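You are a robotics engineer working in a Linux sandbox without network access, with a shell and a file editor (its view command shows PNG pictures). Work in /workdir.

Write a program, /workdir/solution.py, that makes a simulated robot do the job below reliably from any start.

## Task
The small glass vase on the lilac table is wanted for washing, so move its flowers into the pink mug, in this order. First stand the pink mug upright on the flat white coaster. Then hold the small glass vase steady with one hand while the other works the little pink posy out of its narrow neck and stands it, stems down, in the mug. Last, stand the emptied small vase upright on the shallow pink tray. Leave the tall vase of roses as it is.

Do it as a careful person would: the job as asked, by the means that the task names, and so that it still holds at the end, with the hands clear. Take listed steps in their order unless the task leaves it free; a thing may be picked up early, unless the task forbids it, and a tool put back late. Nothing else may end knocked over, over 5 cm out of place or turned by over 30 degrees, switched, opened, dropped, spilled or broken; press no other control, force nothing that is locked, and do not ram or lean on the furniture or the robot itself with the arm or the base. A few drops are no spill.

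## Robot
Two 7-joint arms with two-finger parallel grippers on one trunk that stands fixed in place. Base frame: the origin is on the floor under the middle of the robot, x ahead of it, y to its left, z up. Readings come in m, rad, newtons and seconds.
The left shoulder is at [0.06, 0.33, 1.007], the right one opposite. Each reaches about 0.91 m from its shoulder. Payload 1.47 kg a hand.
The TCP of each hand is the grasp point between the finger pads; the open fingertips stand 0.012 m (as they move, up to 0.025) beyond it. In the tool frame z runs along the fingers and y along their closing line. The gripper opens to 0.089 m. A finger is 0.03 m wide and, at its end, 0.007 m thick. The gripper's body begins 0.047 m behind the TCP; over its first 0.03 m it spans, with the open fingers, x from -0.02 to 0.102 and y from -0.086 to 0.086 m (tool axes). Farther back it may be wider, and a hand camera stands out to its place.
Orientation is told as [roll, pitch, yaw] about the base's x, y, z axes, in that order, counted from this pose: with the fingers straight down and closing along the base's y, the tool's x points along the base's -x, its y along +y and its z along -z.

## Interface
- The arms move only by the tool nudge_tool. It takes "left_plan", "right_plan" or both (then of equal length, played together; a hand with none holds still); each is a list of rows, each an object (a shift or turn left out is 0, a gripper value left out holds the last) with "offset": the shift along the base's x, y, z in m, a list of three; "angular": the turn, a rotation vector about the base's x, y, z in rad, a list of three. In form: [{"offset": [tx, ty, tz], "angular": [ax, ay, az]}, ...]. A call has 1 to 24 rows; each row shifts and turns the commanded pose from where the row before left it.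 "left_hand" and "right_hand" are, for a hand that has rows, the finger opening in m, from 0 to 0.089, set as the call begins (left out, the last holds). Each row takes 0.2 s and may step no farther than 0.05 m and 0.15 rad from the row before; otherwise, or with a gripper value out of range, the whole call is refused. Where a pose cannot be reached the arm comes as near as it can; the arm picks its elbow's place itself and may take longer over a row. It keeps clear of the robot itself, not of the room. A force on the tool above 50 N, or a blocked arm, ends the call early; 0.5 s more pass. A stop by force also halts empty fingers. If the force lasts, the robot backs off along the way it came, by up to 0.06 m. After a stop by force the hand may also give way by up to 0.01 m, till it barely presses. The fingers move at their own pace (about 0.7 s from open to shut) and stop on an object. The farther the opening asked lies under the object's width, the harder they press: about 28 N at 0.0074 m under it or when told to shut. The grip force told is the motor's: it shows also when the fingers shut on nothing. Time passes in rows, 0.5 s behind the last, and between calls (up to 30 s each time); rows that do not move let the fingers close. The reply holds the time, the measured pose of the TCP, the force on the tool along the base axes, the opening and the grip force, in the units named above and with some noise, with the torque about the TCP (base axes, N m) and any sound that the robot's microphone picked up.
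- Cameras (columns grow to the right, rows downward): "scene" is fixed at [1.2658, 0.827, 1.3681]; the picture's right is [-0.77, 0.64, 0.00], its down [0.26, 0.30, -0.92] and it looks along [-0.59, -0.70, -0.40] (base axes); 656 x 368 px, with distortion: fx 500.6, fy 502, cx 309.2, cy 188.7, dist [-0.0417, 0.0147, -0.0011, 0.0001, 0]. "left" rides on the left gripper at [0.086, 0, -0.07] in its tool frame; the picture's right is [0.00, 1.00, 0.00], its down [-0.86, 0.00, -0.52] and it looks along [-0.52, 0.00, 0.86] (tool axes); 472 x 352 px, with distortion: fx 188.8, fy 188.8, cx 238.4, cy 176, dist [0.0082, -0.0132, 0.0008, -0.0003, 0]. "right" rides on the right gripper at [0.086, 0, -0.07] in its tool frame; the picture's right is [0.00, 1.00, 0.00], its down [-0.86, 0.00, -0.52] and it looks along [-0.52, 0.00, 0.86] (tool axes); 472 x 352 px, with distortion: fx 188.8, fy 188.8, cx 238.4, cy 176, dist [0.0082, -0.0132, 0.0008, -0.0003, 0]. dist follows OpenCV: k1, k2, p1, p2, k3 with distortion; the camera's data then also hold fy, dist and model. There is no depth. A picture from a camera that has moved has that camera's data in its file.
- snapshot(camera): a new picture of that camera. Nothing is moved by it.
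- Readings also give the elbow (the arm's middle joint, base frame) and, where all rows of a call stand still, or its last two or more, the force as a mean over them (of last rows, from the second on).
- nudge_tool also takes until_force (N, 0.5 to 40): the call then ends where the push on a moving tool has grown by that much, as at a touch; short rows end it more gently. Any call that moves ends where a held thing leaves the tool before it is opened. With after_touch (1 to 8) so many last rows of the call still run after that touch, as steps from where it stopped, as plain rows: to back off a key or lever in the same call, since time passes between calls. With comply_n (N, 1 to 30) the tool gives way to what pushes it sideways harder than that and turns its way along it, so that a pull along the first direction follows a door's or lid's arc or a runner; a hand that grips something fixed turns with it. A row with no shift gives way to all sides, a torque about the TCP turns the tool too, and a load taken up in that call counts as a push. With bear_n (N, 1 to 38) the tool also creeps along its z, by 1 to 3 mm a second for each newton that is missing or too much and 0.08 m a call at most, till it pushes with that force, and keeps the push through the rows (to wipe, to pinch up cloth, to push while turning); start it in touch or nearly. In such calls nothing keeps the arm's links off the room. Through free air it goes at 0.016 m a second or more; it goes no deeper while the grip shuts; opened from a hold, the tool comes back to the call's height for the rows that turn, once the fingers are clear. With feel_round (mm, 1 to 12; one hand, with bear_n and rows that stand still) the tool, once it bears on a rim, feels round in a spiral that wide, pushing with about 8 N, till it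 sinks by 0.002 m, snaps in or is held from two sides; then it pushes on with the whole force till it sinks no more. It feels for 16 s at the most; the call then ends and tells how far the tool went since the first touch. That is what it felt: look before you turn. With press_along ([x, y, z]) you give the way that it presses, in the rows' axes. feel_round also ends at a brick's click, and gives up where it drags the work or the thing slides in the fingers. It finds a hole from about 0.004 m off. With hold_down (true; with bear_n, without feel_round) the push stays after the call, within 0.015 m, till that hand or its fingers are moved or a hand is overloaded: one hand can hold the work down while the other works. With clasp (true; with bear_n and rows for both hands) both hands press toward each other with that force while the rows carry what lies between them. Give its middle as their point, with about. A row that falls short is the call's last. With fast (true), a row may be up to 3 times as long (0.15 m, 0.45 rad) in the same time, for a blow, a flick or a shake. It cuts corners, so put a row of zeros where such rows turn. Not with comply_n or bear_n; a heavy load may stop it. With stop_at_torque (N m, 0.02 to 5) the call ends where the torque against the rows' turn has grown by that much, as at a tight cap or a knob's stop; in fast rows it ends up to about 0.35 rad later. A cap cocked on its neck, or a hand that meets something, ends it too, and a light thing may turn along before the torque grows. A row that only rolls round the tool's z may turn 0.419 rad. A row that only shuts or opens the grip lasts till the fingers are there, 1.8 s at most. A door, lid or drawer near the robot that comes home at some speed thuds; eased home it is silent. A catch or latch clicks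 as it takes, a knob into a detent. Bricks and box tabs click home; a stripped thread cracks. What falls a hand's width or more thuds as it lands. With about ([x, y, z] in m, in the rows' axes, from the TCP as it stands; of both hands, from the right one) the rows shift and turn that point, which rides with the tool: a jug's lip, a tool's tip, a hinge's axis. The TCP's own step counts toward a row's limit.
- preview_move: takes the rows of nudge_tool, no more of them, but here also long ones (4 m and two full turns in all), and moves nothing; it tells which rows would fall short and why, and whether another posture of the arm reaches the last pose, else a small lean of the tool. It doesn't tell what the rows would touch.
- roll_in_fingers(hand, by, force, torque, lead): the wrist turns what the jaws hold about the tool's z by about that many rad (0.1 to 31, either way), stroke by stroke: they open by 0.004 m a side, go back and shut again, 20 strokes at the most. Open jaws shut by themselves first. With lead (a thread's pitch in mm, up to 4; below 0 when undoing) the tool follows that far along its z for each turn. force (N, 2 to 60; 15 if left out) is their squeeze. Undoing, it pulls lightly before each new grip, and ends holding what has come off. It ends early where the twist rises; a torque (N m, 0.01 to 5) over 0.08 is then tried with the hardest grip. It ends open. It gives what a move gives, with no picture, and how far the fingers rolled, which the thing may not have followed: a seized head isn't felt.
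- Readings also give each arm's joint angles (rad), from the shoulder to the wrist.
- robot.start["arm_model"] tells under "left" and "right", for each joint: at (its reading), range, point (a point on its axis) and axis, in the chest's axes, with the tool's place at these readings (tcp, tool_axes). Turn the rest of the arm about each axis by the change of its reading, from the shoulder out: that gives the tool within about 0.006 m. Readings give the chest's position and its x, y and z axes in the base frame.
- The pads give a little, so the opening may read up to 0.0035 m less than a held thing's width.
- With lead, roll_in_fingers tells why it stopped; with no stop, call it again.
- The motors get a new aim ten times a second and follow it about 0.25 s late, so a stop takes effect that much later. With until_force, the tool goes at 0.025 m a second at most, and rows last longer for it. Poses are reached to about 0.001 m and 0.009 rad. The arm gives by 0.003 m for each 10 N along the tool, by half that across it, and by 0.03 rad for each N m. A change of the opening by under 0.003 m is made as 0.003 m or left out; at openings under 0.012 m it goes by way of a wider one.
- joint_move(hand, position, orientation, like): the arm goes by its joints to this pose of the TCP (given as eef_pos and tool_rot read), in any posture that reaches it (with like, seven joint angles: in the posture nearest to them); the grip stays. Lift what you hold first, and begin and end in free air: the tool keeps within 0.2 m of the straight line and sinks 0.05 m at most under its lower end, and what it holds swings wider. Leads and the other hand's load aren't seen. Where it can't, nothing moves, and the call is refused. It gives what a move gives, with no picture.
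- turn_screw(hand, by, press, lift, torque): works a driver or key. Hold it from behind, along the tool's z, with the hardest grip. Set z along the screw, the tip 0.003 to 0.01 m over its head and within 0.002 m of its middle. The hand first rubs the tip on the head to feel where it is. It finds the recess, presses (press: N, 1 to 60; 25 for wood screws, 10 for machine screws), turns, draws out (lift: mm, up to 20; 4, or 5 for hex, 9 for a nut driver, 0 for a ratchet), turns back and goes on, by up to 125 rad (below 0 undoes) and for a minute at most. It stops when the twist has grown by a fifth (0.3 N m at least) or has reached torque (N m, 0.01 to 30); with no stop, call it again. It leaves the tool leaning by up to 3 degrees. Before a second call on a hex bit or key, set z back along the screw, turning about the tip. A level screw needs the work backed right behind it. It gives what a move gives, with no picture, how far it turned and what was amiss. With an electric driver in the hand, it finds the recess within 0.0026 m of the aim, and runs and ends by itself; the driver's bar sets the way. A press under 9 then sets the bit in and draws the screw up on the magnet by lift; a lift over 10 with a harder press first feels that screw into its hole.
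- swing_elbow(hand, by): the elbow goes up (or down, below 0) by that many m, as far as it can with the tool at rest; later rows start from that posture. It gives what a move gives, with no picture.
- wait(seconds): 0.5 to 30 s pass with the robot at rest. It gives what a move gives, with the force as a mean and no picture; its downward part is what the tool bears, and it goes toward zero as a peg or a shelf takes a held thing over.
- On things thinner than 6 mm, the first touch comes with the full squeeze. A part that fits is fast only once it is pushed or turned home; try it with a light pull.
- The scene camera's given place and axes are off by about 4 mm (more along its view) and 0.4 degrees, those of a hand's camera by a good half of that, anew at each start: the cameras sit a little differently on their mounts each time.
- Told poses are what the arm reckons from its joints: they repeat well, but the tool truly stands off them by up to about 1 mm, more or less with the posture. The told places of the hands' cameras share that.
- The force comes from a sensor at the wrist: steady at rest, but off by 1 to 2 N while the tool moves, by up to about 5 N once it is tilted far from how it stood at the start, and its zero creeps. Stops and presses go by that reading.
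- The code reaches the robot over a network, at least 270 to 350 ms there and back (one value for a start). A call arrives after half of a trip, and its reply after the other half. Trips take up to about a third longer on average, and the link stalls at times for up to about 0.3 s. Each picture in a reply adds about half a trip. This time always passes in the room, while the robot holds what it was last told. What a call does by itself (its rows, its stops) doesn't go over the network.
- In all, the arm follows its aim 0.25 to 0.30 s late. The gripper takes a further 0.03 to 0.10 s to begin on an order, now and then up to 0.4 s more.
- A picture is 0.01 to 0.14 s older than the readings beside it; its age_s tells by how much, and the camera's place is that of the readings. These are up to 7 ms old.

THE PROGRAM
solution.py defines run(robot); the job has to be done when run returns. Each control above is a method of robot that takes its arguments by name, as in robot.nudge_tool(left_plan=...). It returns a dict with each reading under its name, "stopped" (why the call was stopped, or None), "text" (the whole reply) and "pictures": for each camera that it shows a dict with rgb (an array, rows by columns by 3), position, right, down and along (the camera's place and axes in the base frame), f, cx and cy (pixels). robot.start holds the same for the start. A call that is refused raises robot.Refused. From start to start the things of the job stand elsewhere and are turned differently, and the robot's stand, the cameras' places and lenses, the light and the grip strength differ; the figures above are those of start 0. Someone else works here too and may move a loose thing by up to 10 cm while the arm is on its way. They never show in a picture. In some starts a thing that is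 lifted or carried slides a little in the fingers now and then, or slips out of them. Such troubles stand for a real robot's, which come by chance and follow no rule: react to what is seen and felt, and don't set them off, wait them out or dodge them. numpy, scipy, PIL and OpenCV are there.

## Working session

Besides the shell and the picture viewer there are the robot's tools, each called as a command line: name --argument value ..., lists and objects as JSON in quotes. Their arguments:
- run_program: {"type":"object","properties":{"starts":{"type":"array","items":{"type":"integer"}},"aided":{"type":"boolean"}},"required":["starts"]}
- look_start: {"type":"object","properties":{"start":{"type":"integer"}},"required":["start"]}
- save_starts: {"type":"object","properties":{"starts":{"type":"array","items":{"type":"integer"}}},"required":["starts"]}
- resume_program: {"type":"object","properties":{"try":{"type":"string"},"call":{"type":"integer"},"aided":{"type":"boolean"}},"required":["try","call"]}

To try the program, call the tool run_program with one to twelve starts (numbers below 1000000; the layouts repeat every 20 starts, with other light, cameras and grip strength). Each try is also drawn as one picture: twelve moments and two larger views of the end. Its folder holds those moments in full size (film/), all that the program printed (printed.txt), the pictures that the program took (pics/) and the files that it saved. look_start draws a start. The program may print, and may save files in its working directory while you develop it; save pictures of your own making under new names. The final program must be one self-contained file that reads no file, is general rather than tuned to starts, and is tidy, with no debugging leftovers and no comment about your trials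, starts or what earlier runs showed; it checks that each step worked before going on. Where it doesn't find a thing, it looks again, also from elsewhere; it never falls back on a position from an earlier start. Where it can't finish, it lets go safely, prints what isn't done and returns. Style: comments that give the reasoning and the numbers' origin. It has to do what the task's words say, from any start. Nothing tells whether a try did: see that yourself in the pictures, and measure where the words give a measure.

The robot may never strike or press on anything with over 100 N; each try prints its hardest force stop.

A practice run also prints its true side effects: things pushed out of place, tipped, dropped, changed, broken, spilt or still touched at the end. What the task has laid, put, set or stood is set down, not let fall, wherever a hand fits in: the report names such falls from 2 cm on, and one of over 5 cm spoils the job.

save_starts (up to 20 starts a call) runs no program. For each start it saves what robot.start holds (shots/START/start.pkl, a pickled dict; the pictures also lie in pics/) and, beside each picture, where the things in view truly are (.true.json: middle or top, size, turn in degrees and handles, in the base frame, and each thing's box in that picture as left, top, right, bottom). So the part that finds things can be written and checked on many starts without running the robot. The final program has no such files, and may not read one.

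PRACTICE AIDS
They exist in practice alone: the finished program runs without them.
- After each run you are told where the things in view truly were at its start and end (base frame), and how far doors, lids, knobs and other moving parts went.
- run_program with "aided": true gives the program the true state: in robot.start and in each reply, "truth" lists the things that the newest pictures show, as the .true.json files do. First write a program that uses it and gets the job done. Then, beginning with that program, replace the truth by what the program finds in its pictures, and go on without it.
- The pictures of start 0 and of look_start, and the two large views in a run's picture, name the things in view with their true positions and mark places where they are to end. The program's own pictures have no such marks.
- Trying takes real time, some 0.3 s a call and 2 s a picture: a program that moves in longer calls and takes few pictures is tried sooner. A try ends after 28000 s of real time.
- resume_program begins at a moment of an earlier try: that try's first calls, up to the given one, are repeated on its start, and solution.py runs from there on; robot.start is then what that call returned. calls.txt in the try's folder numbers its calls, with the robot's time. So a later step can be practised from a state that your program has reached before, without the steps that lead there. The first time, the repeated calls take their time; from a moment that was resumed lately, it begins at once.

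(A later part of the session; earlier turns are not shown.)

```bash
cd /workdir; cat dev/src/c_plan.py; cat runs/052_start210/printed.txt; ls runs/052_start210; cat dev/showlook.py
```

```text
# ---------------------------------------------------------------------------------------------
# Planning
# ---------------------------------------------------------------------------------------------

TIGHT = 0.008    # the least gap accepted: about twice the cameras' error
ROOMY = 0.025    # a wider gap than this is no better
BLOCKED = -1.0
HANDLE_ASIDE = deg(54)   # up to this far off the fingers' direction the mug's handle misses them by 2 cm


def surroundings(things, name):
    """The solids of all that does not belong to the mug, or to the vase."""
    own = [name] + ["handle"] * (name == "mug") + ["heads"] * ("heads" in things and posy_holder(things) == name)
    return solids(things, without=own)


def room_at(side, name, grips, opening, prisms, other_balls=None):
    """The gap around a hand that comes down from above and runs up to these grips."""
    before, near = run_up(name, grips)
    poses = np.concatenate([np.linspace(aloft(before), before, 4)[:-1], np.linspace(before, near, 4), [grips]])
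    room = gap(arm_balls(side, poses, opening), prisms, other_balls).min(0)
    return np.where(spare_reach(side, poses).min(0) > 0.001, np.minimum(room, ROOMY), BLOCKED)


def awkwardness(side, grips):
    """A cost for the wrist.  A level hand in line with its arm is at the limit of two wrist joints,
    so a yaw some 30 degrees inward of the arm is best; a stretched arm has no play left."""
    inward = INWARD[side] * (grips[..., 3] - bearing(side, grips))
    return (0.3 * np.abs(inward - deg(30)) + 0.3 * (inward < deg(12))
            + np.maximum(0, 1 - spare_reach(side, grips) / 0.03))


def cost_of(side, grips, room):
    """A tight spot costs more than the most awkward wrist does; one that is too tight is ruled out."""
    return np.where(room >= TIGHT, awkwardness(side, grips) + 2 * (1 - room / ROOMY), np.inf)


def swept_by(side, way, turn):
    """The balls that the arm and the mug pass through on this way, up to the flowers' height."""
    poses = between(whole_route("mug", way)[1:-1], 5)
    balls = np.concatenate([arm_balls(side, poses, OPEN), load_of("mug", turn)(poses)], -2).reshape(-1, 4)
    return balls[balls[:, 2] - balls[:, 3] < FLY - 0.06]


def whole_route(name, way):
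    """A way from grip to release, with the hand's coming and going."""
    before, after = run_up(name, way[0])[0], run_up(name, way[-1])[0]
    return [aloft(before), before, *way, after, aloft(after)]


def backing_off(pose):
    """The right hand's way up from the mug."""
    before, near = run_up("mug", pose)
    return [near, before, aloft(before)]


def steadying_balls(pose):
    """The balls of the right arm while it holds the mug at this pose, and as it backs off."""
    return arm_balls("right", np.array([pose, *backing_off(pose)]), OPEN).reshape(-1, 4)


def cheapest_first(cost, most):
    """The indices of the possible choices in an array of costs."""
    order = np.argsort(cost, axis=None)[:most]
    return [np.unravel_index(i, cost.shape) for i in order if np.isfinite(cost.flat[i])]


def level_yaws(side, place):
    """Yaws for a nearly level hand: inward of the arm, since the wrist cannot swing through that line."""
    return bearing(side, place)[..., None] + INWARD[side] * deg(np.arange(4, 75, 5))


def carry_path(side, start, end, opening, load, prisms, other_balls):
    """Waypoints from start to end that keep the arm and its load clear: straight if that is roomy,
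    else by the best single corner.  load gives the load's balls at the hand's poses."""
    def room(poses):
        balls = np.concatenate([arm_balls(side, poses, opening), load(poses)], -2)
        gaps = np.where(spare_reach(side, poses) > 0.001, gap(balls, prisms, other_balls), BLOCKED)
        return np.minimum(gaps.min(0), ROOMY)

    straight, ends = room(between([start, end], 10)), room(np.array([start, end]))
    if ends < TIGHT / 2:
        return None
    if straight >= max(TIGHT / 2, min(0.015, ends) - 0.001):
        return [start, end]
    x, y, yaw = np.meshgrid(np.arange(0.5, 0.9, 0.055), np.arange(-0.27, 0.33, 0.055),
                            np.linspace(start[3], end[3], 3))
    corners = stack(x, y, max(start[2], end[2]), yaw, start[4]).reshape(-1, 5)
    corners = corners[room(corners[None]) >= TIGHT / 2]
    if len(corners):
        rooms = room(between(np.broadcast_arrays(start, corners, end), 10))
        length = apart(corners, start) + apart(corners, end)
        best = np.argmin(np.where(rooms >= TIGHT / 2, length - 10 * rooms, np.inf))
        if rooms[best] >= max(TIGHT / 2, straight + 0.002):
            return [start, corners[best], end]
    return [start, end] if straight >= TIGHT / 2 else None


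def load_of(name, turn=0.0, with_posy=False):
    """With the posy in it, the vase is reckoned to have slid down to 3 mm over the table."""
    sag = with_posy * (LIFT["with posy"] - 0.003)
    return lambda poses: placed(outline(name, with_posy), carried(name, shifted(poses, up=-sag), turn))


def low_carry(side, grip, release, name, load, lift, prisms, other_balls):
    """The whole way from a grip, or from above it if the thing is in the air, to the release; or None."""
    height = TABLE + GRIP[name][0] + lift
    path = carry_path(side, shifted(grip, up=height - grip[2]), shifted(release, up=height - release[2]),
                      WIDTH[name], load, prisms, other_balls)
    return path and [grip, *path, release]


def handle_off_line(place, handle):
    """How far a mug's handle is from pointing away from the right hand when that comes level."""
    return np.abs(wrap(handle - bearing("right", place) - deg(20)))


def mug_moves(side, things, goal, other_balls, grip=None):
    """Ways to stand the mug at goal, the best first; from the given grip, if it is held already.

    The pitch stays the same all the way, which keeps the mug upright.  The handle has to lie
    ahead of the fingers, and to end pointing away from the right arm, so that those fingers can
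    later pass down beside the mug."""
    mug = things["mug"]
    around = surroundings(things, "mug")
    if grip is None:
        pitch = deg(np.arange(30, 76, 5))[:, None]
        grips = grip_pose("mug", mug, bearing(side, mug) + INWARD[side] * deg(np.arange(-100, 141, 10)), pitch)
        aside = np.abs(wrap(mug[3] - grips[..., 3]))
        take = (cost_of(side, grips, room_at(side, "mug", grips, OPEN, around, other_balls))
                + np.where(aside < HANDLE_ASIDE, 0.5 * aside, np.inf) + np.abs(pitch - deg(55)))
    else:
        pitch, grips, take = grip[4].reshape(1, 1), grip.reshape(1, 1, 5), np.zeros((1, 1))
    turn = wrap(mug[3] - grips[..., 3])
    releases = grip_pose("mug", goal, bearing(side, goal) + INWARD[side] * deg(np.arange(-70, 81, 10)), pitch)
    put = cost_of(side, releases, room_at(side, "mug", releases, OPEN, around, other_balls))
    handle = releases[:, None, :, 3] + turn[:, :, None]
    off_line = handle_off_line(goal, handle)
    standing = placed(outline("mug"), stack(goal[0], goal[1], goal[2] + 0.005, handle))
    fits = gap(standing, solids(things, without=("mug", "handle", "coaster"))) >= TIGHT
    cost = take[:, :, None] + put[:, None, :] + np.where(fits & (off_line < HANDLE_ASIDE), 0.6 * off_line, np.inf)
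    for p, i, j in cheapest_first(cost, 12):
        way = low_carry(side, grips[p, i], releases[p, j], "mug", load_of("mug", turn[p, i]), LIFT["mug"],
                        around, other_balls)
        if way:
            yield way


def vase_moves(side, things, goal, other_balls, grip=None):
    """Ways to stand the vase at goal, the best first; from the given grip, if it is held already."""
    with_posy = posy_holder(things) == "vase"
    around = surroundings(things, "vase")
    if grip is None:
        # A steeper hand gets its box over the tray; at 20 degrees its palm is just under the heads.
        pitch = np.array([[HOLD_PITCH], [deg(14)]])
        grips = grip_pose("vase", things["vase"], level_yaws(side, things["vase"]), pitch)
        take = cost_of(side, grips, room_at(side, "vase", grips, OPEN, around, other_balls)) + 4 * pitch
    else:
        pitch, grips, take = grip[4].reshape(1, 1), grip.reshape(1, 1, 5), np.zeros((1, 1))
    releases = grip_pose("vase", goal, level_yaws(side, goal), pitch)
    put = cost_of(side, releases, room_at(side, "vase", releases, OPEN, around, other_balls))
    for p, i, j in cheapest_first(take[:, :, None] + put[:, None, :], 4):
        way = low_carry(side, grips[p, i], releases[p, j], "vase", load_of("vase", with_posy=with_posy),
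                        LIFT["with posy" if with_posy else "vase"], around, other_balls)
        if way:
            yield way


def wall_moves(side, things, goal, other_balls, grip=None):
    """Ways to shift the mug straight to goal while the posy stands in it, the best first."""
    mug, around = things["mug"], surroundings(things, "mug")
    grips = grip_pose("wall", mug, level_yaws(side, mug), 0.0) if grip is None else grip[None]
    releases = grip_pose("wall", goal, grips[:, 3], 0.0)
    aside = np.abs(wrap(mug[3] - grips[:, 3]))
    room = np.minimum(*(room_at(side, "wall", poses, OPEN, around, other_balls) for poses in (grips, releases)))
    for (i,) in cheapest_first(cost_of(side, grips, room) + np.where(aside < 1.3 * HANDLE_ASIDE, aside, np.inf), 4):
        height = TABLE + GRIP["wall"][0] + LIFT["with posy"]
        yield [grips[i], shifted(grips[i], up=height - grips[i, 2]),
               shifted(releases[i], up=height - releases[i, 2]), releases[i]]


def two_hand_costs(things, spots, right_balls=None):
    """For the vase at each spot: the left hand's grips on it, the right hand's grips on the stems,
    and the cost of every pair of them."""
    around = solids(things, without=("vase", "heads"))
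    holds = grip_pose("vase", spots[:, None], level_yaws("left", spots), HOLD_PITCH)
    pinches = grip_pose("stems", spots[:, None], level_yaws("right", spots), 0.0)
    left = cost_of("left", holds, room_at("left", "vase", holds, OPEN, around, right_balls))
    right = cost_of("right", pinches, room_at("right", "stems", pinches, STEMS_OPENING, around))
    angle = pinches[:, None, :, 3] - holds[:, :, None, 3]
    crowding = np.where(angle >= HANDS_APART, 2 * np.maximum(0, HANDS_APART + deg(10) - angle), np.inf)
    return holds, pinches, left[:, :, None] + right[:, None, :] + crowding


# In the right hand the stems lie this far ahead of the TCP and end this far below it.
STEMS_AHEAD, STEMS_BELOW = 0.008, 0.078
# The open fingers go down this far beside the mug, to get out from under the flower heads.
DUCK = 0.028


def posy_load(poses):
    """The balls of the posy in the right hand: the stems' ends, their tie, and the heads."""
    centre = shifted(poses, ahead=STEMS_AHEAD)
    balls = rings((0.02, 0.004 - STEMS_BELOW), (0.015, -0.04), (HEADS_RADIUS, 0.015), (HEADS_RADIUS, 0.045))
    return placed(balls, centre[..., :4])


def posy_moves(things, start, left_balls):
    """Ways for the right hand from start to the pose where it lets the posy go, the best first."""
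    mug = things["mug"]
    rim = mug[2] + MUG_HEIGHT
    yaws = bearing("right", mug) + deg(np.arange(4, 75, 5))
    releases = shifted(stack(mug[0], mug[1], rim + FINGER_HALF_WIDTH + 0.002, yaws, 0), ahead=-STEMS_AHEAD)
    ducked, around = shifted(releases, up=-DUCK), solids(things, without=("mug", "heads"))
    cost = cost_of("right", ducked, room_at("right", "stems", ducked, OPEN, around, left_balls))
    height = rim + STEMS_BELOW + 0.018       # the stems' ends pass well over the rim
    raised = shifted(start, up=max(0, height - start[2]))
    for (i,) in cheapest_first(cost, 4):
        path = carry_path("right", raised, shifted(releases[i], up=height - releases[i, 2]), 0.03, posy_load,
                          solids(things, without=("heads",)), left_balls)
        if path:
            yield [start, *path, releases[i]]


def pulled_out(pinch):
    """The right hand's pose once the stems' ends are a finger's breadth over the vase's lip."""
    return shifted(pinch, ahead=-0.02, up=0.078, right=0.004)


def two_hand_plans(things, spot, right_balls):
    """Pairs of the left hand's hold and the right hand's pinch for the vase at spot, from which the
    posy can go on to the mug, the best first.  right_balls is where the right arm is until then."""
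    holds, pinches, cost = two_hand_costs(things, spot[None], right_balls)
    for _, i, j in cheapest_first(cost, 4):
        hold, pinch = holds[0, i], pinches[0, j]
        left_balls = arm_balls("left", hold, WIDTH["vase"])
        way = next(posy_moves({**things, "vase": spot}, pulled_out(pinch), left_balls), None)
        if way:
            yield hold, pinch, way


def free_spots(things, right_balls, later=None, at_mug=None, within=1.0):
    """Spots for the vase, the best first: on the open table, out of the right arm's way, near to
    where it stands and, unless later is None, with room for both hands once the things stand so."""
    x, y = np.meshgrid(np.arange(0.56, 0.85, 0.025), np.arange(-0.2, 0.31, 0.025))
    spots = stack(x, y, TABLE, 0).reshape(-1, 4)
    standing = placed(outline("vase", with_posy=True), spots + [0, 0, 0.003, 0])
    room = gap(standing, solids(things, without=("vase", "heads")), right_balls)
    leaves_coaster_free = apart(spots, things["coaster"]) > HANDLE_REACH + VASE_RADIUS + TIGHT / 2
    spots = spots[(room >= ROOMY * 0.9) & leaves_coaster_free & (apart(spots, things["vase"]) < within)]
    cost = 3 * apart(spots, things["vase"])
    if later and len(spots):
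        cost += two_hand_costs(later, spots)[2].min((1, 2))
    for (i,) in cheapest_first(cost, 15):
        if not later or any(two_hand_plans(later, spots[i], at_mug)):
            yield spots[i]

Starting over: the mug slipped from the right hand.
Starting over: the mug is not as it was.
Starting over: no hand can slide the mug back.
Starting over: no hand can slide the mug back.
Starting over: no hand can slide the mug back.
Starting over: no hand can slide the mug back.
Starting over: no hand can slide the mug back.
Starting over: no hand can slide the mug back.
Starting over: no hand can slide the mug back.
Not done: the coaster has crept from its place.
calls.txt
film
film.png
pics
printed.txt
solution.py
import sys,pickle,numpy as np,cv2,re
src=''.join(open(f'/workdir/dev/src/{n}.py').read() for n in 'a_head b_geom c_plan d_arms e_eyes'.split())
exec(src)
ylog=open('/workdir/dev/src/y_log.py').read()
exec(ylog[ylog.index('def true_things'):ylog.index('def absorb')])
class FakeArms(Arms):
    def __init__(s,L):s.L=L;s.readings=L['readings']
    def call(s,c,camera):return {'pictures':{camera:s.L['pics'][camera]}}
def eyes_of(L):
    e=Eyes(FakeArms(L));e.shifts=dict(L['shifts']);e.note={};return e
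def draw(L,scale=1.3):
    e=eyes_of(L);ims=[]
    T=true_things(L['truth']) if len(L['truth'])>=5 else {}
    for c in('scene','left','right'):
        v=e.view(c);im=cv2.resize(v.picture['rgb'][...,::-1].copy(),None,fx=scale,fy=scale)
        for things,col in((T,(0,255,0)),(L['got'],(0,0,255))):
            for n,p in things.items():
                for pts,_,con,_ in OUTLINES[n][:1]:
                    u,w,d=v.project(placed(with_radius(pts[:,:3],0),p)[...,:3])
                    for a,b,z in zip(u,w,d):
                        if z>0.02:cv2.circle(im,(int(a*scale),int(b*scale)),1,col,-1)
        ims.append(im)
    h=max(i.shape[0] for i in ims)
    return np.hstack([np.pad(i,((0,h-i.shape[0]),(0,0),(0,0))) for i in ims])
if __name__=='__main__':
    Ls=pickle.load(open(f'/workdir/runs/{sys.argv[1]}/looks.pkl','rb'))
    cv2.imwrite('/workdir/dev/v.png',np.vstack([draw(Ls[int(i)],1.15) for i in sys.argv[2:]]))
```

```bash
cd /workdir; cut -c1-170 runs/052_start210/calls.txt | sed -n 1,200p; ls runs/052_start210/pics | head -150 | tr '\n' ' '; cat runs/052_start210/pics/150_scene.json | head -40; cat dev/src/y_log.py; cat dev/build.py
```

```text
1 2.4 s joint_move
2 5.3 s joint_move
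3 5.8 s snapshot
4 6.3 s snapshot
5 6.9 s snapshot
6 11.7 s preview_move
7 12.9 s preview_move
8 16.7 s nudge_tool
9 17.1 s snapshot
10 17.6 s snapshot
11 18.2 s snapshot
12 22.2 s nudge_tool
13 22.5 s snapshot
14 23.1 s snapshot
15 23.7 s snapshot
16 27.3 s nudge_tool
17 29.5 s nudge_tool
18 32.9 s nudge_tool
19 33.2 s snapshot
20 33.7 s snapshot
21 34.2 s snapshot
22 36.9 s nudge_tool
23 38.6 s nudge_tool
24 41.7 s nudge_tool
25 45.8 s nudge_tool
26 46.2 s snapshot
27 46.8 s snapshot
28 47.4 s snapshot
29 48.2 s preview_move
30 52.5 s nudge_tool
31 52.8 s snapshot
32 53.4 s snapshot
33 53.9 s snapshot
34 56.0 s nudge_tool
35 56.5 s snapshot
36 57.0 s snapshot
37 57.5 s snapshot
38 60.3 s nudge_tool
39 63.0 s nudge_tool
40 64.5 s nudge_tool
41 67.0 s nudge_tool
42 68.5 s nudge_tool
43 71.7 s nudge_tool
44 72.1 s snapshot
45 72.6 s snapshot
46 73.2 s snapshot
47 74.0 s preview_move
48 77.6 s nudge_tool
49 78.0 s snapshot
50 78.6 s snapshot
51 79.1 s snapshot
52 81.1 s nudge_tool
53 81.5 s snapshot
54 82.1 s snapshot
55 82.7 s snapshot
56 85.4 s nudge_tool
57 88.0 s nudge_tool
58 90.3 s nudge_tool
59 95.2 s nudge_tool
60 95.6 s snapshot
61 96.2 s snapshot
62 96.8 s snapshot
63 99.5 s nudge_tool
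64 103.2 s nudge_tool
65 104.8 s nudge_tool
66 106.9 s nudge_tool
67 107.2 s snapshot
68 107.8 s snapshot
69 108.3 s snapshot
70 109.2 s preview_move
71 109.6 s preview_move
72 113.1 s nudge_tool
73 113.5 s snapshot
74 114.1 s snapshot
75 114.7 s snapshot
76 118.0 s nudge_tool
77 118.3 s snapshot
78 118.8 s snapshot
79 119.4 s snapshot
80 123.8 s nudge_tool
81 126.1 s nudge_tool
82 128.0 s nudge_tool
83 129.5 s nudge_tool
84 132.3 s nudge_tool
85 135.7 s nudge_tool
86 140.3 s joint_move
87 144.2 s nudge_tool
88 146.9 s nudge_tool
89 147.2 s snapshot
90 147.8 s snapshot
91 148.4 s snapshot
92 152.2 s nudge_tool
93 155.0 s nudge_tool
94 157.4 s nudge_tool
95 157.8 s snapshot
96 161.8 s nudge_tool
97 165.2 s nudge_tool
98 165.5 s snapshot
99 166.1 s snapshot
100 166.7 s snapshot
101 167.7 s snapshot
102 171.0 s nudge_tool
103 172.8 s nudge_tool
104 174.4 s nudge_tool
105 176.8 s nudge_tool
106 179.9 s nudge_tool
107 183.6 s nudge_tool
108 184.0 s snapshot
109 184.5 s snapshot
110 185.0 s snapshot
111 186.0 s preview_move
112 189.8 s nudge_tool
113 190.1 s snapshot
114 190.7 s snapshot
115 191.2 s snapshot
116 195.5 s nudge_tool
117 197.1 s nudge_tool
118 200.3 s nudge_tool
119 203.8 s nudge_tool
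120 204.1 s snapshot
121 204.6 s snapshot
122 205.1 s snapshot
123 205.7 s preview_move
124 208.7 s nudge_tool
125 209.0 s snapshot
126 209.5 s snapshot
127 210.0 s snapshot
128 213.6 s nudge_tool
129 213.9 s snapshot
130 214.6 s snapshot
131 215.1 s snapshot
132 215.7 s snapshot
133 216.2 s snapshot
134 216.8 s snapshot
135 217.4 s snapshot
136 217.9 s snapshot
137 218.5 s snapshot
138 219.1 s snapshot
139 219.6 s snapshot
140 220.1 s snapshot
141 220.7 s snapshot
142 221.2 s snapshot
143 221.8 s snapshot
144 222.4 s snapshot
145 223.0 s snapshot
146 223.5 s snapshot
147 224.0 s snapshot
148 224.6 s snapshot
149 225.1 s snapshot
150 225.8 s snapshot
151 226.3 s snapshot
152 226.8 s snapshot
000_left.json 000_left.png 000_right.json 000_right.png 000_scene.json 000_scene.png 004_scene.json 004_scene.png 005_left.json 005_left.png 006_right.json 006_right.png 011_scene.json 011_scene.png 012_left.json 012_left.png 013_right.json 013_right.png 016_scene.json 016_scene.png 017_left.json 017_left.png 018_right.json 018_right.png 023_scene.json 023_scene.png 024_left.json 024_left.png 025_right.json 025_right.png 032_scene.json 032_scene.png 033_left.json 033_left.png 034_right.json 034_right.png 038_scene.json 038_scene.png 039_left.json 039_left.png 040_right.json 040_right.png 042_scene.json 042_scene.png 043_left.json 043_left.png 044_right.json 044_right.png 053_scene.json 053_scene.png 054_left.json 054_left.png 055_right.json 055_right.png 059_scene.json 059_scene.png 060_left.json 060_left.png 061_right.json 061_right.png 063_scene.json 063_scene.png 064_left.json 064_left.png 065_right.json 065_right.png 072_scene.json 072_scene.png 073_left.json 073_left.png 074_right.json 074_right.png 080_scene.json 080_scene.png 081_left.json 081_left.png 082_right.json 082_right.png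 087_scene.json 087_scene.png 088_left.json 088_left.png 089_right.json 089_right.png 091_scene.json 091_scene.png 092_left.json 092_left.png 093_right.json 093_right.png 106_scene.json 106_scene.png 107_left.json 107_left.png 108_right.json 108_right.png 113_right.json 113_right.png 117_scene.json 117_scene.png 118_left.json 118_left.png 119_right.json 119_right.png 120_right.json 120_right.png 128_scene.json 128_scene.png 129_left.json 129_left.png 130_right.json 130_right.png 133_scene.json 133_scene.png 134_left.json 134_left.png 135_right.json 135_right.png 141_scene.json 141_scene.png 142_left.json 142_left.png 143_right.json 143_right.png 146_scene.json 146_scene.png 147_left.json 147_left.png 148_right.json 148_right.png 150_scene.json 150_scene.png 151_left.json 151_left.png 152_right.json 152_right.png 153_scene.json 153_scene.png 154_left.json 154_left.png 155_right.json 155_right.png 156_scene.json 156_scene.png 157_left.json 157_left.png 158_right.json 158_right.png 159_scene.json 159_scene.png {"position": [0.9454, 0.7417, 1.2424], "right": [-0.9352, 0.3541, 0.0], "down": [0.1338, 0.3533, -0.9259], "along": [-0.3279, -0.8659, -0.3778], "f": 500.6, "cx": 309.2, "cy": 188.7, "fy": 502.0, "dist": [-0.0417, 0.0147, -0.0011, 0.0001, 0], "model": "radial", "age_s": 0.092}
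# ---- dev logging ----
import pickle,sys,traceback,time,builtins
LOG=open('log.txt','w');TH={};LOOKS=[]
LIMIT=400
class Stop(Exception):pass
def note(*a):builtins.print(*a,file=LOG,flush=True)
def brief(t):
    return '[%s] y%d t%d'%(' '.join('%.0f'%(1000*v) for v in t['centre']),t['yaw'],t['tilt'])
SHORT={'mug':'mug','coaster':'coa','small glass vase':'vase','pink posy':'posy','nib drying tray':'tray'}
LASTP={}
def true_things(th):
    T={}
    t=th['mug'];a=deg(t['yaw']);T['mug']=np.array([t['centre'][0]-.019*np.cos(a),t['centre'][1]-.019*np.sin(a),TABLE,a])
    for n,k in (('coaster','coaster'),('tray','nib drying tray'),('vase','small glass vase')):
        T[n]=np.array([*th[k]['centre'][:2],TABLE,deg(th[k]['yaw']) if n!='vase' else 0])
    if apart(T['mug'],T['coaster'])<0.03:T['mug'][2]+=COASTER_HEIGHT
    t=th['pink posy'];c=np.array(t['centre'])
    T['heads']=np.array([c[0],c[1],c[2]+0.04*np.cos(deg(t['tilt'])),0])
    if apart(T['heads'],T['vase'])<0.03 and t['tilt']>5:
        T['heads'][:2]+=unit(c[:2]-T['vase'][:2])*0.04*np.sin(deg(t['tilt']))
    return T
def absorb(rep):
    out=''
    for t in rep.get('truth') or []:
        TH[t['name']]=t
        if t['name'] in SHORT:
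            b=brief(t)
            o=LASTP.get(t['name'])
            if o is None or np.abs(np.array(o['centre'])-t['centre']).max()>0.0025 or abs(o['tilt']-t['tilt'])>2 or abs(o['yaw']-t['yaw'])>4:
                out+=' %s%s'%(SHORT[t['name']],b);LASTP[t['name']]=t
    return out
_call=Arms.call;NC=[0];PICS={}
def call(self,control,**a):
    rep=_call(self,control,**a);NC[0]+=1
    ch=absorb(rep)
    if self.readings['clock']>LIMIT:raise Stop
    if control in('snapshot','wait'):
        if control=='snapshot':PICS[a['camera']]=rep['pictures'][a['camera']]
        if ch:note('   snap',ch)
        return rep
    side=a.get('hand') or ('left' if 'left_plan' in a else 'right')
    p=self.pose(side);fr=[f.name for f in traceback.extract_stack()[:-1] if f.name not in('call','send','run','_run','<module>','move','fly','_run_code','_run_module_as_main')][-2:]
    if TH and any(f.name in('pull_posy_out','stand_posy_in_mug') for f in traceback.extract_stack()) and p[2]<0.97 and side=='right':
        a=deg(TH['pink posy']['yaw']);r=axes(p)@(np.array(TH['pink posy']['centre'])-0.006*np.array([np.cos(a),np.sin(a),0])-p[:3])*1000
        ch+=' REL(f%.0f s%.0f u%.0f) t%d'%(r[2],r[1],r[0],TH['pink posy']['tilt'])
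    st=rep['stopped'] or '';st='touch' if 'as much as was asked' in st else st[:150]
    note('%d %.0fs %s %s (%.0f %.0f %.0f y%.0f p%.0f) o%.0f F%s%s%s'%(NC[0],rep['clock'],'/'.join(fr),side[0],*(1000*p[:3]),*np.degrees(p[3:]),1000*self.opening(side),
        np.round(rep[side+'_force']).astype(int).tolist(),' STOP:'+st if st else '',ch))
    return rep
Arms.call=call
_can=Arms.can_follow
def can(self,side,w):
    r=_can(self,side,w);NC[0]+=1
    if not r:note('preview refuses',side,' '.join('(%.2f %.2f %.2f y%.0f p%.0f)'%(*p[:3],*np.degrees(p[3:])) for p in w[2:-2]))
    return r
Arms.can_follow=can
_look=Eyes.look
def look(self,expected,in_hand,stacked):
    self.note={};exp={k:v.copy() for k,v in expected.items()};sh=dict(self.shifts)
    got=_look(self,expected,in_hand,stacked)
    r={k:v for k,v in self.arms.readings.items() if k not in('pictures','text','truth','arm_model')}
    LOOKS.append(dict(pics=dict(PICS),readings=r,expected=exp,in_hand=set(in_hand),stacked=stacked,shifts=sh,got={k:v.copy() for k,v in got.items()},truth=dict(TH),where=[f.name for f in traceback.extract_stack()][-4:-2]))
    out=''
    for n in NAMES:
        if n not in got:out+=' %s MISSING'%n;continue
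        if all(k in TH for k in SHORT):
            T=true_things(TH);e=1000*(got[n]-T[n])[:2];s=SYMMETRY.get(n,2*np.pi);a=np.degrees((got[n][3]-T[n][3]+s/2)%s-s/2)*(n not in('vase','heads'))
            out+=' %s%s %.0f,%.0f%s%s'%(n[0],'*'*(n in in_hand),*e,' %.0f°'%a if abs(a)>5 else '',' BAD' if np.hypot(*e)>(30 if n=='heads' else 14) or abs(a)>20 else '')
        else:out+=' %s%s(%.0f %.0f %.0f°)'%(n[0],'*'*(n in in_hand),*(1000*got[n][:2]),np.degrees(got[n][3]))
    note('look',len(LOOKS)-1,out)
    return got
Eyes.look=look
_run=run
def run(robot):
    note('start',absorb(robot.start))
    global print
    def print(*a,**k):
        builtins.print(*a,**k);note('##',*a)
    C0=TH.get('coaster')
    try:_run(robot)
    except Stop:print('cut off')
    except Exception:traceback.print_exc(file=LOG);print('CRASH')
    finally:
        pickle.dump(LOOKS,open('looks.pkl','wb'))
        if C0:
            T=true_things(TH);note('END coaster drift %.0f mug-coa %.0f posy tilt %d posy-mug %.0f vase-tray %.0f vase tilt %d'%(1000*apart(T['coaster'],np.array(C0['centre'])),1000*apart(T['mug'],T['coaster']),TH['pink posy']['tilt'],1000*apart(T['heads'],T['mug']),1000*apart(T['vase'],T['tray']),TH['small glass vase']['tilt']))
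import sys,re
base='a_head b_geom c_plan d_arms e_eyes f_job'
parts={'exp':base+' y_log x_exp','log':base+' y_log','final':base}[sys.argv[1]].split()
s=''.join(open(f'/workdir/dev/src/{n}.py').read() for n in parts)
if sys.argv[1]=='final':s=re.sub(r'(?m)^ *self\.note\[.*\n','',s)
open('/workdir/solution.py','w').write(s)
```

View /workdir/runs/052_start210/film.png

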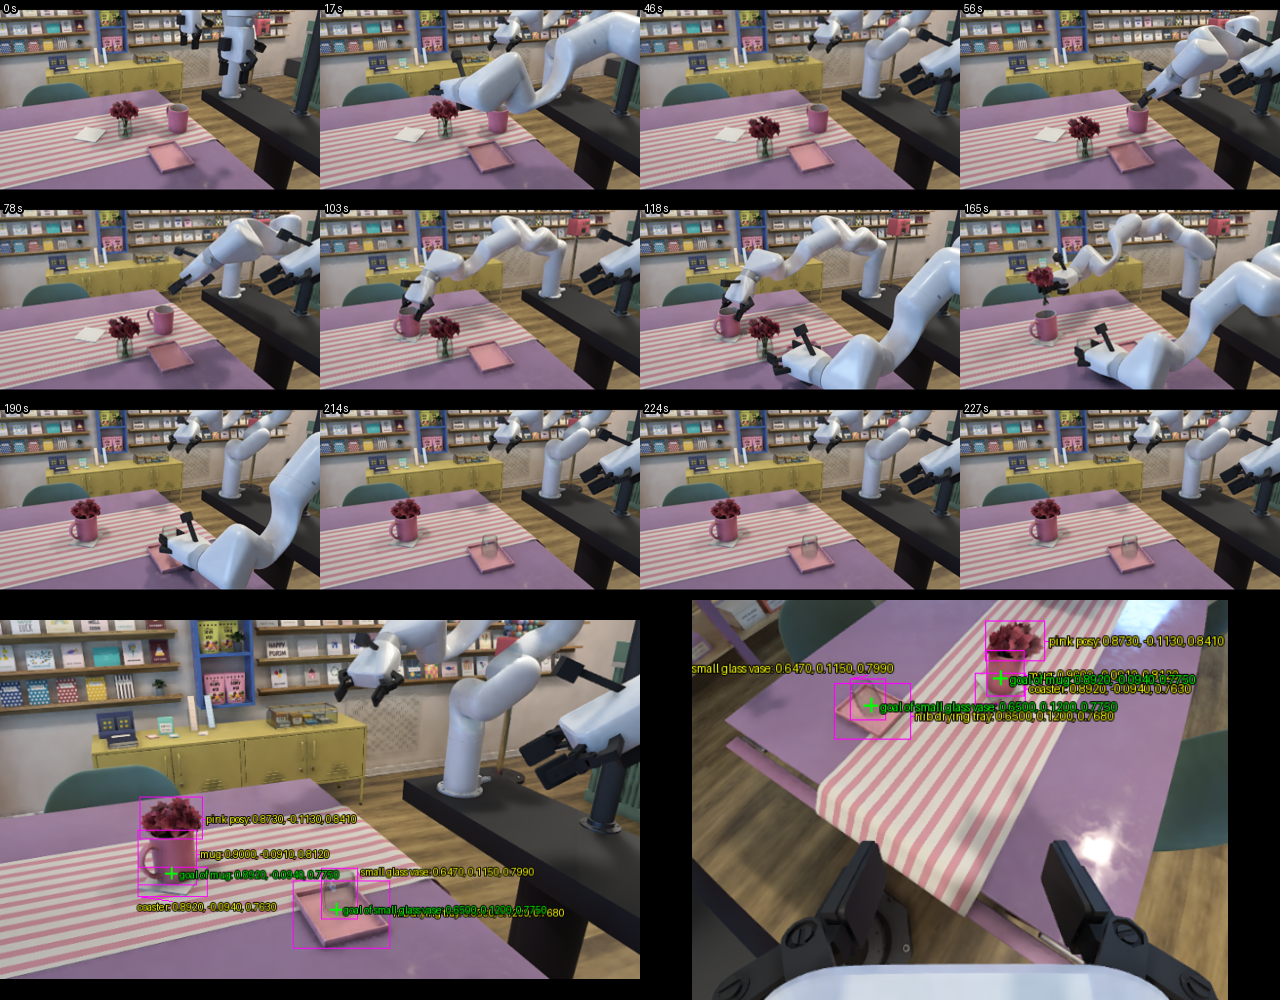

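```bash
cd /workdir; cat dev/src/a_head.py dev/src/b_geom.py dev/src/d_arms.py
```

```text
"""Move the posy from the small glass vase into the pink mug, and the vase onto the tray.

1. The right hand stands the mug on the coaster, its handle facing away from the hand.
2. The left hand holds the vase on the table; the right hand takes the stems between the
   vase's lip and the flower heads, draws them out and stands them in the mug.
3. The left hand stands the empty vase on the tray.

Both hands need a clear, level run-up to the vase.  Where there is none, or where the flowers
are in the mug's way, the vase is first carried a little aside.  On the cloth, the empty mug can
rock and creep away with its light coaster; so it is steadied for as long as a hand is free, and
slid back if it has gone too far.

Every step is a loop of look, plan, act and look again, so a thing that somebody has moved or
that has slipped from the fingers is simply found anew.

A hand's pose is [x, y, z, yaw, pitch]: its fingers point along yaw, dip by pitch and close
level, and its camera is on top.  A thing's place is [x, y, z, turn].  Units: m, rad, N.
"""
from contextlib import suppress
from itertools import chain, product

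import cv2
import numpy as np
from scipy.spatial.distance import cdist
from scipy.spatial.transform import Rotation

deg = np.radians

# Sizes, measured in camera pictures rectified to scale.
TABLE = 0.761                        # top of the runner; the bare table is 1 mm lower
MUG_RADIUS, MUG_HEIGHT = 0.039, 0.095
HANDLE_REACH = 0.077                 # from the mug's axis
COASTER_HALF, COASTER_HEIGHT = 0.0475, 0.004
TRAY_HALF, TRAY_HEIGHT, TRAY_FLOOR = (0.070, 0.055), 0.015, 0.003
VASE_RADIUS, VASE_HEIGHT = 0.029, 0.068
HEADS_RADIUS, HEADS_HALF_HEIGHT = 0.055, 0.028
HEADS_ABOVE_FOOT = 0.114             # middle of the flower heads over the foot of the vase
POSY_LEAN = 0.028                    # the heads' shift when the posy leans its 20 degrees

# The robot, from its description and its arm model.
OPEN = 0.089
FINGER_HALF_WIDTH = 0.015
SHOULDER = {"left": np.array([0.06, 0.33, 1.007]), "right": np.array([0.06, -0.33, 1.007])}
UPPER_ARM, FOREARM = 0.2976, 0.3511
WRIST_BEHIND, WRIST_ASIDE = 0.247, 0.076     # the wrist's centre, from the TCP
INWARD = {"left": -1, "right": 1}            # the sign of a yaw toward the robot's middle
OTHER = {"left": "right", "right": "left"}

# At rest the hands wait high up at their own sides, where each camera sees the whole work area.
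HOME = {side: np.array([0.43, -0.27 * s, 1.04, deg(32) * s, deg(36)]) for side, s in INWARD.items()}
# Other places to look from: down onto the table's middle, from its sides, and out to its sides.
LOOKOUTS = [{side: np.array([x, -y * s, 1.05, deg(yaw) * s, deg(pitch)]) for side, s in INWARD.items()}
            for x, y, yaw, pitch in ((0.6, 0.15, 20, 65), (0.58, 0.38, 60, 45), (0.47, 0.3, 0, 55))]
HOME_POSTURE = [-0.1, -0.4, 0.2, 2.3, 0.7, 0.7, -0.9]    # elbow up, wrist in mid-range
FLY = 1.0        # at this height the lowest part of a hand is 4 cm above the flowers
RUN_UP = 0.085   # a grip is approached along the fingers from here, just clear of the thing

# Grips: the TCP's height over the thing's foot, and how far it stops short of the thing's axis.
GRIP = {
    "mug": (MUG_HEIGHT - 0.014, 0.003),    # from above, with just the pads under the rim
    "wall": (0.06, 0.008),                 # the mug from the side, under its flowers
    "vase": (0.045, 0.012),                # as low as the box under the gripper allows
    # The finger's lower edge just over the vase's lip, and the fingers' ends beyond the stems.
    "stems": (VASE_HEIGHT + FINGER_HALF_WIDTH + 0.002, -0.015)}
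THING = {"mug": "mug", "wall": "mug", "vase": "vase", "stems": "vase"}    # what each grip is aimed at
WIDTH = {"mug": 2 * MUG_RADIUS, "wall": 2 * MUG_RADIUS, "vase": 2 * VASE_RADIUS}
# An empty thing is lifted a centimetre higher than it can slide in the fingers.  If it slips, it
# leaves them, which stops the arm at once, and is not dragged into other things unnoticed.  With
# flowers in it, it could topple in that fall, so it stays low and goes around everything.
LIFT = {"mug": 0.038, "vase": 0.036, "with posy": 0.015}
HOLD_PITCH = deg(7)
STEMS_OPENING = 0.062    # lets in the fan of stems, yet passes under most of the heads
HANDS_APART = deg(104)   # from this angle on the two grippers' knuckles miss each other


class Trouble(Exception):
    """Something did not go as planned; the step starts over with a new look."""


# ---------------------------------------------------------------------------------------------
# Geometry: the arms as balls, the things as rounded upright prisms
# ---------------------------------------------------------------------------------------------

def unit(v):
    return v / np.maximum(np.linalg.norm(v, axis=-1, keepdims=True), 1e-9)


def dot(a, b):
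    return np.sum(a * b, axis=-1, keepdims=True)


def wrap(angle):
    return (angle + np.pi) % (2 * np.pi) - np.pi


def stack(*parts):
    return np.stack(np.broadcast_arrays(*parts), axis=-1).astype(float)


def apart(a, b):
    """Level distance between places."""
    return np.hypot(a[..., 0] - b[..., 0], a[..., 1] - b[..., 1])


def axes(pose):
    """The tool's x (camera side), y (closing line) and z (fingers) as rows."""
    cy, sy = np.cos(pose[..., 3]), np.sin(pose[..., 3])
    cp, sp = np.cos(pose[..., 4]), np.sin(pose[..., 4])
    return np.stack([stack(cy * sp, sy * sp, cp), stack(sy, -cy, 0), stack(cy * cp, sy * cp, -sp)], -2)


def shifted(pose, ahead=0.0, up=0.0, right=0.0):
    """The pose moved level along its yaw, straight up, and along its closing line."""
    c, s = np.cos(pose[..., 3]), np.sin(pose[..., 3])
    return pose + stack(ahead * c + right * s, ahead * s - right * c, up, 0, 0)


def aloft(pose):
    """The pose raised clear of the flowers.  A level hand hangs lower under its TCP than a steep one."""
    height = FLY - 0.04 * np.minimum(1, pose[..., 4] / deg(45))
    return shifted(pose, up=np.maximum(0, height - pose[..., 2]))


def run_up(name, grip):
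    """The two poses by which a hand comes to its grip, and leaves it again."""
    if THING[name] == "mug":     # along the fingers
        return [shifted(grip, ahead=-d * np.cos(grip[..., 4]), up=d * np.sin(grip[..., 4])) for d in (RUN_UP, 0.04)]
    if name == "vase":           # with the box under the gripper above the tray's rim, then straight down
        return [shifted(grip, ahead=-RUN_UP + 0.005, up=0.025), shifted(grip, up=0.018)]
    return [shifted(grip, ahead=-RUN_UP - 0.01, up=-0.003), shifted(grip, up=-0.003)]    # low, under the heads


def grip_pose(name, place, yaw, pitch):
    height, short = GRIP[name]
    return shifted(stack(place[..., 0], place[..., 1], place[..., 2] + height, yaw, pitch), ahead=-short)


def bearing(side, place):
    """The direction from an arm's shoulder to a place."""
    return np.arctan2(place[..., 1] - SHOULDER[side][1], place[..., 0] - SHOULDER[side][0])


def between(waypoints, n):
    """n poses along each straight leg; the leg's steps become the first axis."""
    return np.concatenate([np.linspace(a, b, n) for a, b in zip(waypoints, waypoints[1:])])


def hand_balls(opening):
    """[x, y, z, radius] in the tool's frame, traced from pictures of the gripper."""
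    tip = 0.012 + 0.0125 * (1 - (opening / OPEN) ** 3)       # the fingers swing forward as they shut
    half = [(x, opening / 2 + 0.006, tip - back, 0.007)       # finger
            for x in (-0.009, 0.009) for back in (0.006, 0.02, 0.035)]
    half += [(0, opening / 2 + 0.022, tip - 0.056, 0.014),    # finger's pivot
             (0, 0.056 + 0.2 * opening, -0.062, 0.013),       # knuckle
             (0, 0.034, -0.068, 0.022), (0, 0.012, -0.07, 0.024),                  # palm
             (0, 0.022, -0.1, 0.033), (0, 0.012, -0.135, 0.039),                   # body
             (-0.051, 0.014, -0.084, 0.004), (-0.051, 0.014, -0.111, 0.004)]       # box underneath
    middle = [(0.092, 0, -0.079, 0.018), (0.06, 0, -0.103, 0.01), (-0.038, 0, -0.097, 0.017),
              (0, 0, -0.18, 0.041), (0, 0, -0.215, 0.041), (0, 0, -0.25, 0.043)]   # camera, wrist
    return np.array(half + [(x, -y, z, r) for x, y, z, r in half] + middle)


def spare_reach(side, pose):
    """How much farther the wrist could go from the shoulder, at best."""
    fingers = axes(pose)[..., 2, :]
    flange = pose[..., :3] - WRIST_BEHIND * fingers - SHOULDER[side]
    along = dot(flange, fingers)
    across = np.linalg.norm(flange - along * fingers, axis=-1)
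    return UPPER_ARM + FOREARM - np.hypot(along[..., 0], across - WRIST_ASIDE)


def elbow_and_wrist(side, pose):
    """Where an elbow-up arm has them.  The wrist stands off the tool's axis on the side that the
    forearm comes from, so the two are found by iteration."""
    shoulder, fingers = SHOULDER[side], axes(pose)[..., 2, :]
    flange = pose[..., :3] - WRIST_BEHIND * fingers
    wrist = flange
    for _ in range(5):
        span = np.clip(np.linalg.norm(wrist - shoulder, axis=-1, keepdims=True), 0.1, UPPER_ARM + FOREARM)
        line = unit(wrist - shoulder)
        out = (UPPER_ARM ** 2 - FOREARM ** 2 + span ** 2) / (2 * span)
        rise = np.sqrt(np.maximum(UPPER_ARM ** 2 - out ** 2, 0))
        elbow = shoulder + out * line + rise * unit([0, 0, 1] - line[..., 2:] * line)
        forearm = unit(wrist - elbow) - [0, 0, 0.2]          # its roll axis dips by 12 degrees more
        wrist = (wrist + flange - WRIST_ASIDE * unit(forearm - dot(forearm, fingers) * fingers)) / 2
    return elbow, wrist


def with_radius(points, radius):
    return np.concatenate([points, np.broadcast_to(np.reshape(radius, (-1, 1)), points.shape[:-1] + (1,))], -1)


def arm_balls(side, pose, opening):
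    """[x, y, z, radius] of the hand, the wrist and the forearm, in the base frame."""
    hand = hand_balls(opening)
    elbow, wrist = elbow_and_wrist(side, pose)
    forearm = np.stack([wrist + t * (elbow - wrist) for t in np.linspace(0, 1, 6)], -2)
    return np.concatenate([with_radius(pose[..., None, :3] + hand[:, :3] @ axes(pose), hand[:, 3]),
                           with_radius(forearm, 0.058)], -2)


def rings(*levels):
    """Small balls that outline a round thing; each level is (radius, height)."""
    turns = np.linspace(0, 2 * np.pi, 12, endpoint=False)
    return np.concatenate([stack((r - 0.004) * np.cos(turns), (r - 0.004) * np.sin(turns), z, 0.004)
                           for r, z in levels])


def outline(name, with_posy=False):
    """Balls of a thing that is carried, in its own frame (origin at its foot, handle along x)."""
    if name == "mug":
        handle = [(0.058, 0, 0.08, 0.007), (0.07, 0, 0.055, 0.007), (0.058, 0, 0.03, 0.007)]
        return np.concatenate([rings(*[(MUG_RADIUS, z) for z in (0.004, 0.035, 0.065, 0.091)]), handle])
    heads = [(HEADS_RADIUS + POSY_LEAN, 0.085), (HEADS_RADIUS + POSY_LEAN, 0.12)] if with_posy else []
    return rings((VASE_RADIUS, 0.004), (VASE_RADIUS, 0.035), (VASE_RADIUS, 0.064), *heads)


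def posy_holder(things):
    """The name of what the flowers stand in, or None."""
    name = min(("vase", "mug"), key=lambda name: apart(things["heads"], things[name]))
    standing = things["heads"][2] > TABLE + MUG_HEIGHT
    # In the wide mug they can lean until the heads hang over the rim.
    reach = MUG_RADIUS + 0.04 if name == "mug" else HEADS_RADIUS
    return name if standing and apart(things["heads"], things[name]) < reach else None


def placed(balls, place):
    """Balls given in a thing's own frame, brought to the base frame."""
    c, s = np.cos(place[..., 3:4]), np.sin(place[..., 3:4])
    x, y, z, r = balls.T
    return stack(place[..., 0:1] + c * x - s * y, place[..., 1:2] + s * x + c * y, place[..., 2:3] + z, r)


def carried(name, pose, turn=0.0):
    """The place of a thing in the hand; turn is its direction relative to the hand's yaw."""
    height, short = GRIP[name]
    centre = shifted(pose, ahead=short, up=-height)
    return stack(centre[..., 0], centre[..., 1], centre[..., 2], pose[..., 3] + turn)


def solids(things, without=()):
    """Each thing as prisms (x, y, turn, half length, half width, rounding, bottom, top)."""
    found = {}
    for name, (x, y, z, turn) in things.items():
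        if name == "mug":
            middle, half = (HANDLE_REACH + MUG_RADIUS) / 2, (HANDLE_REACH - MUG_RADIUS) / 2
            found["mug"] = (x, y, 0, 0, 0, MUG_RADIUS, z, z + MUG_HEIGHT)
            found["handle"] = (x + middle * np.cos(turn), y + middle * np.sin(turn), turn,
                               half - 0.007, 0, 0.007, z + 0.02, z + MUG_HEIGHT - 0.008)
        elif name == "coaster":
            found[name] = (x, y, turn, COASTER_HALF, COASTER_HALF, 0, z, z + COASTER_HEIGHT)
        elif name == "tray":
            found[name] = (x, y, turn, *TRAY_HALF, 0, z, z + TRAY_HEIGHT)
        elif name == "vase":
            found[name] = (x, y, 0, 0, 0, VASE_RADIUS, z, z + VASE_HEIGHT)
        elif name == "heads":
            found[name] = (x, y, 0, 0, 0, HEADS_RADIUS, z - HEADS_HALF_HEIGHT, z + HEADS_HALF_HEIGHT)
    return {name: prism for name, prism in found.items() if name not in without}


def gap(balls, prisms, other_balls=None):
    """The least distance from a set of balls to the things and to another set of balls.

    The grips' heights already keep the hands off the table, and the coaster is little more than
    table.  A millimetre is safe there, so these gaps count five-fold."""
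    x, y, z, r = np.moveaxis(balls, -1, 0)
    least = 5 * (z - r - TABLE + 0.001) + 0.005
    for name, (px, py, turn, half_x, half_y, rounding, bottom, top) in prisms.items():
        c, s = np.cos(turn), np.sin(turn)
        out_x = np.abs(c * (x - px) + s * (y - py)) - half_x
        out_y = np.abs(c * (y - py) - s * (x - px)) - half_y
        level = np.maximum(np.hypot(np.maximum(out_x, 0), np.maximum(out_y, 0)) - rounding, 0)
        upward = np.maximum(np.maximum(bottom - z, z - top), 0) * (2 if name == "tray" else 1)
        if name == "coaster":
            least = np.minimum(least, np.hypot(level, 5 * np.maximum(z - r - top, 0)))
        else:
            least = np.minimum(least, np.hypot(level, upward) - r)
    if other_balls is not None:
        distance = cdist(balls[..., :3].reshape(-1, 3), other_balls[:, :3]) - other_balls[:, 3]
        least = np.minimum(least, distance.min(1).reshape(r.shape) - r)
    return least.min(-1)


# ---------------------------------------------------------------------------------------------
# Moving the arms
# ---------------------------------------------------------------------------------------------

# The length of a row, which lasts 0.2 s.
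BRISK, STEADY, GENTLE, CAREFUL, DELICATE, CREEP = 0.045, 0.022, 0.014, 0.01, 0.006, 0.002
FINGERS_DOWN = np.diag([-1.0, 1.0, -1.0])    # the tool's axes where its orientation reads zero


def subdivided(waypoints, step):
    """Evenly spaced poses along the legs.  A turn of 3 rad counts as a metre, and no row may turn
    by more than 0.15 rad."""
    poses = []
    for a, b in zip(waypoints, waypoints[1:]):
        length, turn = np.linalg.norm(b[:3] - a[:3]), np.linalg.norm(b[3:] - a[3:])
        rows = max(1, length / step, turn / min(0.13, 6 * step))
        poses += list(np.linspace(a, b, int(np.ceil(rows)) + 1)[1:])
    return poses


class Arms:
    """The robot's controls in terms of five-number poses, and its newest readings."""

    def __init__(self, robot):
        self.robot = robot
        self.readings = dict(robot.start)
        self.home_joints = {}

    def call(self, control, **arguments):
        try:
            reply = getattr(self.robot, control)(**arguments)
        except self.robot.Refused as refusal:
            raise Trouble(f"the robot refused a move ({refusal})") from None
        self.readings.update(reply)
        return reply

    def frame(self, side):
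        """The TCP and the tool's axes (as rows)."""
        rotation = Rotation.from_euler("xyz", self.readings[f"{side}_tool_rot"]).as_matrix()
        return np.array(self.readings[f"{side}_eef_pos"]), (rotation @ FINGERS_DOWN).T

    def pose(self, side):
        position, (x, y, z) = self.frame(side)
        yaw = HOME[side][3] + wrap(np.arctan2(y[0], -y[1]) - HOME[side][3])
        return np.array([*position, yaw, np.arctan2(-z[2], x[2])])

    def opening(self, side):
        return self.readings[f"{side}_opening"]

    def balls(self, side):
        return arm_balls(side, self.pose(side), self.opening(side))

    def wrist_hangs(self, side):
        """With the sixth joint bent the other way, the wrist is under a level hand instead of over it."""
        return self.readings[f"{side}_joint angles"][5] < 0

    def rows(self, side, poses):
        frames = [self.frame(side)] + [(pose[:3], axes(pose)) for pose in poses]
        return [{"offset": (b - a).tolist(), "angular": Rotation.from_matrix(to.T @ fro).as_rotvec().tolist()}
                for (a, fro), (b, to) in zip(frames, frames[1:])]

    def can_follow(self, side, waypoints):
        """Ask the robot whether the arm can pass through these poses.  A preview takes 24 rows, so
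        the spare ones go to the legs that turn most."""
        points = [self.pose(side), *waypoints]
        turns = np.linalg.norm(np.diff(points, axis=0)[:, 3:], axis=1) + 0.01
        counts = 1 + np.floor((24 - len(waypoints)) * turns / turns.sum()).astype(int)
        poses = np.concatenate([np.linspace(a, b, n + 1)[1:] for a, b, n in zip(points, points[1:], counts)])
        reply = self.robot.preview_move(**{f"{side}_plan": self.rows(side, poses)})
        return not reply.get(f"{side} hand would fall short")

    def send(self, side, poses, opening=None, touch=None):
        """Play the poses, 24 to a call.  Gives the reason for an early stop, or None."""
        for first in range(0, len(poses), 24):
            arguments = {f"{side}_plan": self.rows(side, poses[first:first + 24])}
            if opening is not None:
                arguments[f"{side}_hand"] = float(opening)
            if touch:
                arguments["until_force"] = touch
            stopped = self.call("nudge_tool", **arguments)["stopped"]
            if stopped:
                return stopped
        return None

    def move(self, side, waypoints, step, opening=None):
        stopped = self.send(side, subdivided([self.pose(side), *waypoints], step), opening)
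        self.check_arrival(side, waypoints[-1], stopped)

    def check_arrival(self, side, pose, stopped):
        miss = self.pose(side) - pose
        if np.linalg.norm(miss[:3]) > 0.006 or np.linalg.norm(miss[3:]) > deg(4):
            raise Trouble(f"the {side} hand did not get where it was sent ({stopped or 'out of reach'})")

    def lower_until_touch(self, side, pose):
        """Creep toward the pose; tells whether something was felt.  4 N is twice the sensor's
        error on the move."""
        near = shifted(pose, up=min(0.01, self.pose(side)[2] - pose[2]))
        poses = subdivided([self.pose(side), near], 2 * CREEP) + subdivided([near, pose], CREEP)
        return bool(self.send(side, poses, touch=4.0))

    def straddle(self, side, pose):
        """Bring the open fingers along both sides of the mug, where they have 5 mm to spare.  If one
        lands on it, go back and try that much farther to either side."""
        start = self.pose(side)
        for aside in (0.0, -0.005, 0.005):
            way = [shifted(start, right=aside), shifted(pose, right=aside)]
            if not self.send(side, subdivided([self.pose(side), *way], CAREFUL), touch=5.0):
                return
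            self.move(side, way[:1], CAREFUL)
        raise Trouble(f"the {side} hand's fingers do not pass the mug")

    def fingers(self, side, opening):
        """Set the fingers, and give the opening at which they came to rest."""
        self.call("nudge_tool", **{f"{side}_plan": [{"offset": [0, 0, 0]}] * 2, f"{side}_hand": float(opening)})
        return self.opening(side)

    def fly(self, side, pose, opening=None):
        """Rise clear of the things and go to a pose up there."""
        if np.linalg.norm(self.pose(side) - pose) > 0.03:
            self.move(side, [aloft(self.pose(side)), pose], BRISK, opening)

    def go_home(self, side):
        """A move by the joints gives the arm the posture that the plans count on: at first, and
        whenever it has come home in another one."""
        joints = f"{side}_joint angles"
        if side in self.home_joints:
            self.fly(side, HOME[side])
            if np.abs(self.readings[joints] - self.home_joints[side]).max() < 0.3:
                return
        rotation = Rotation.from_matrix(axes(HOME[side]).T @ FINGERS_DOWN)
        for _ in range(6):
            with suppress(Trouble):
                self.call("joint_move", hand=side, position=HOME[side][:3].tolist(),
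                          orientation=rotation.as_euler("xyz").tolist(), like=HOME_POSTURE)
                self.home_joints[side] = np.array(self.readings[joints])
                return
            # The robot's search for a way may fail; from a little higher up it is a new search.
            self.move(side, [shifted(self.pose(side), up=0.01)], BRISK)
        raise Trouble(f"the {side} arm finds no way home")
```

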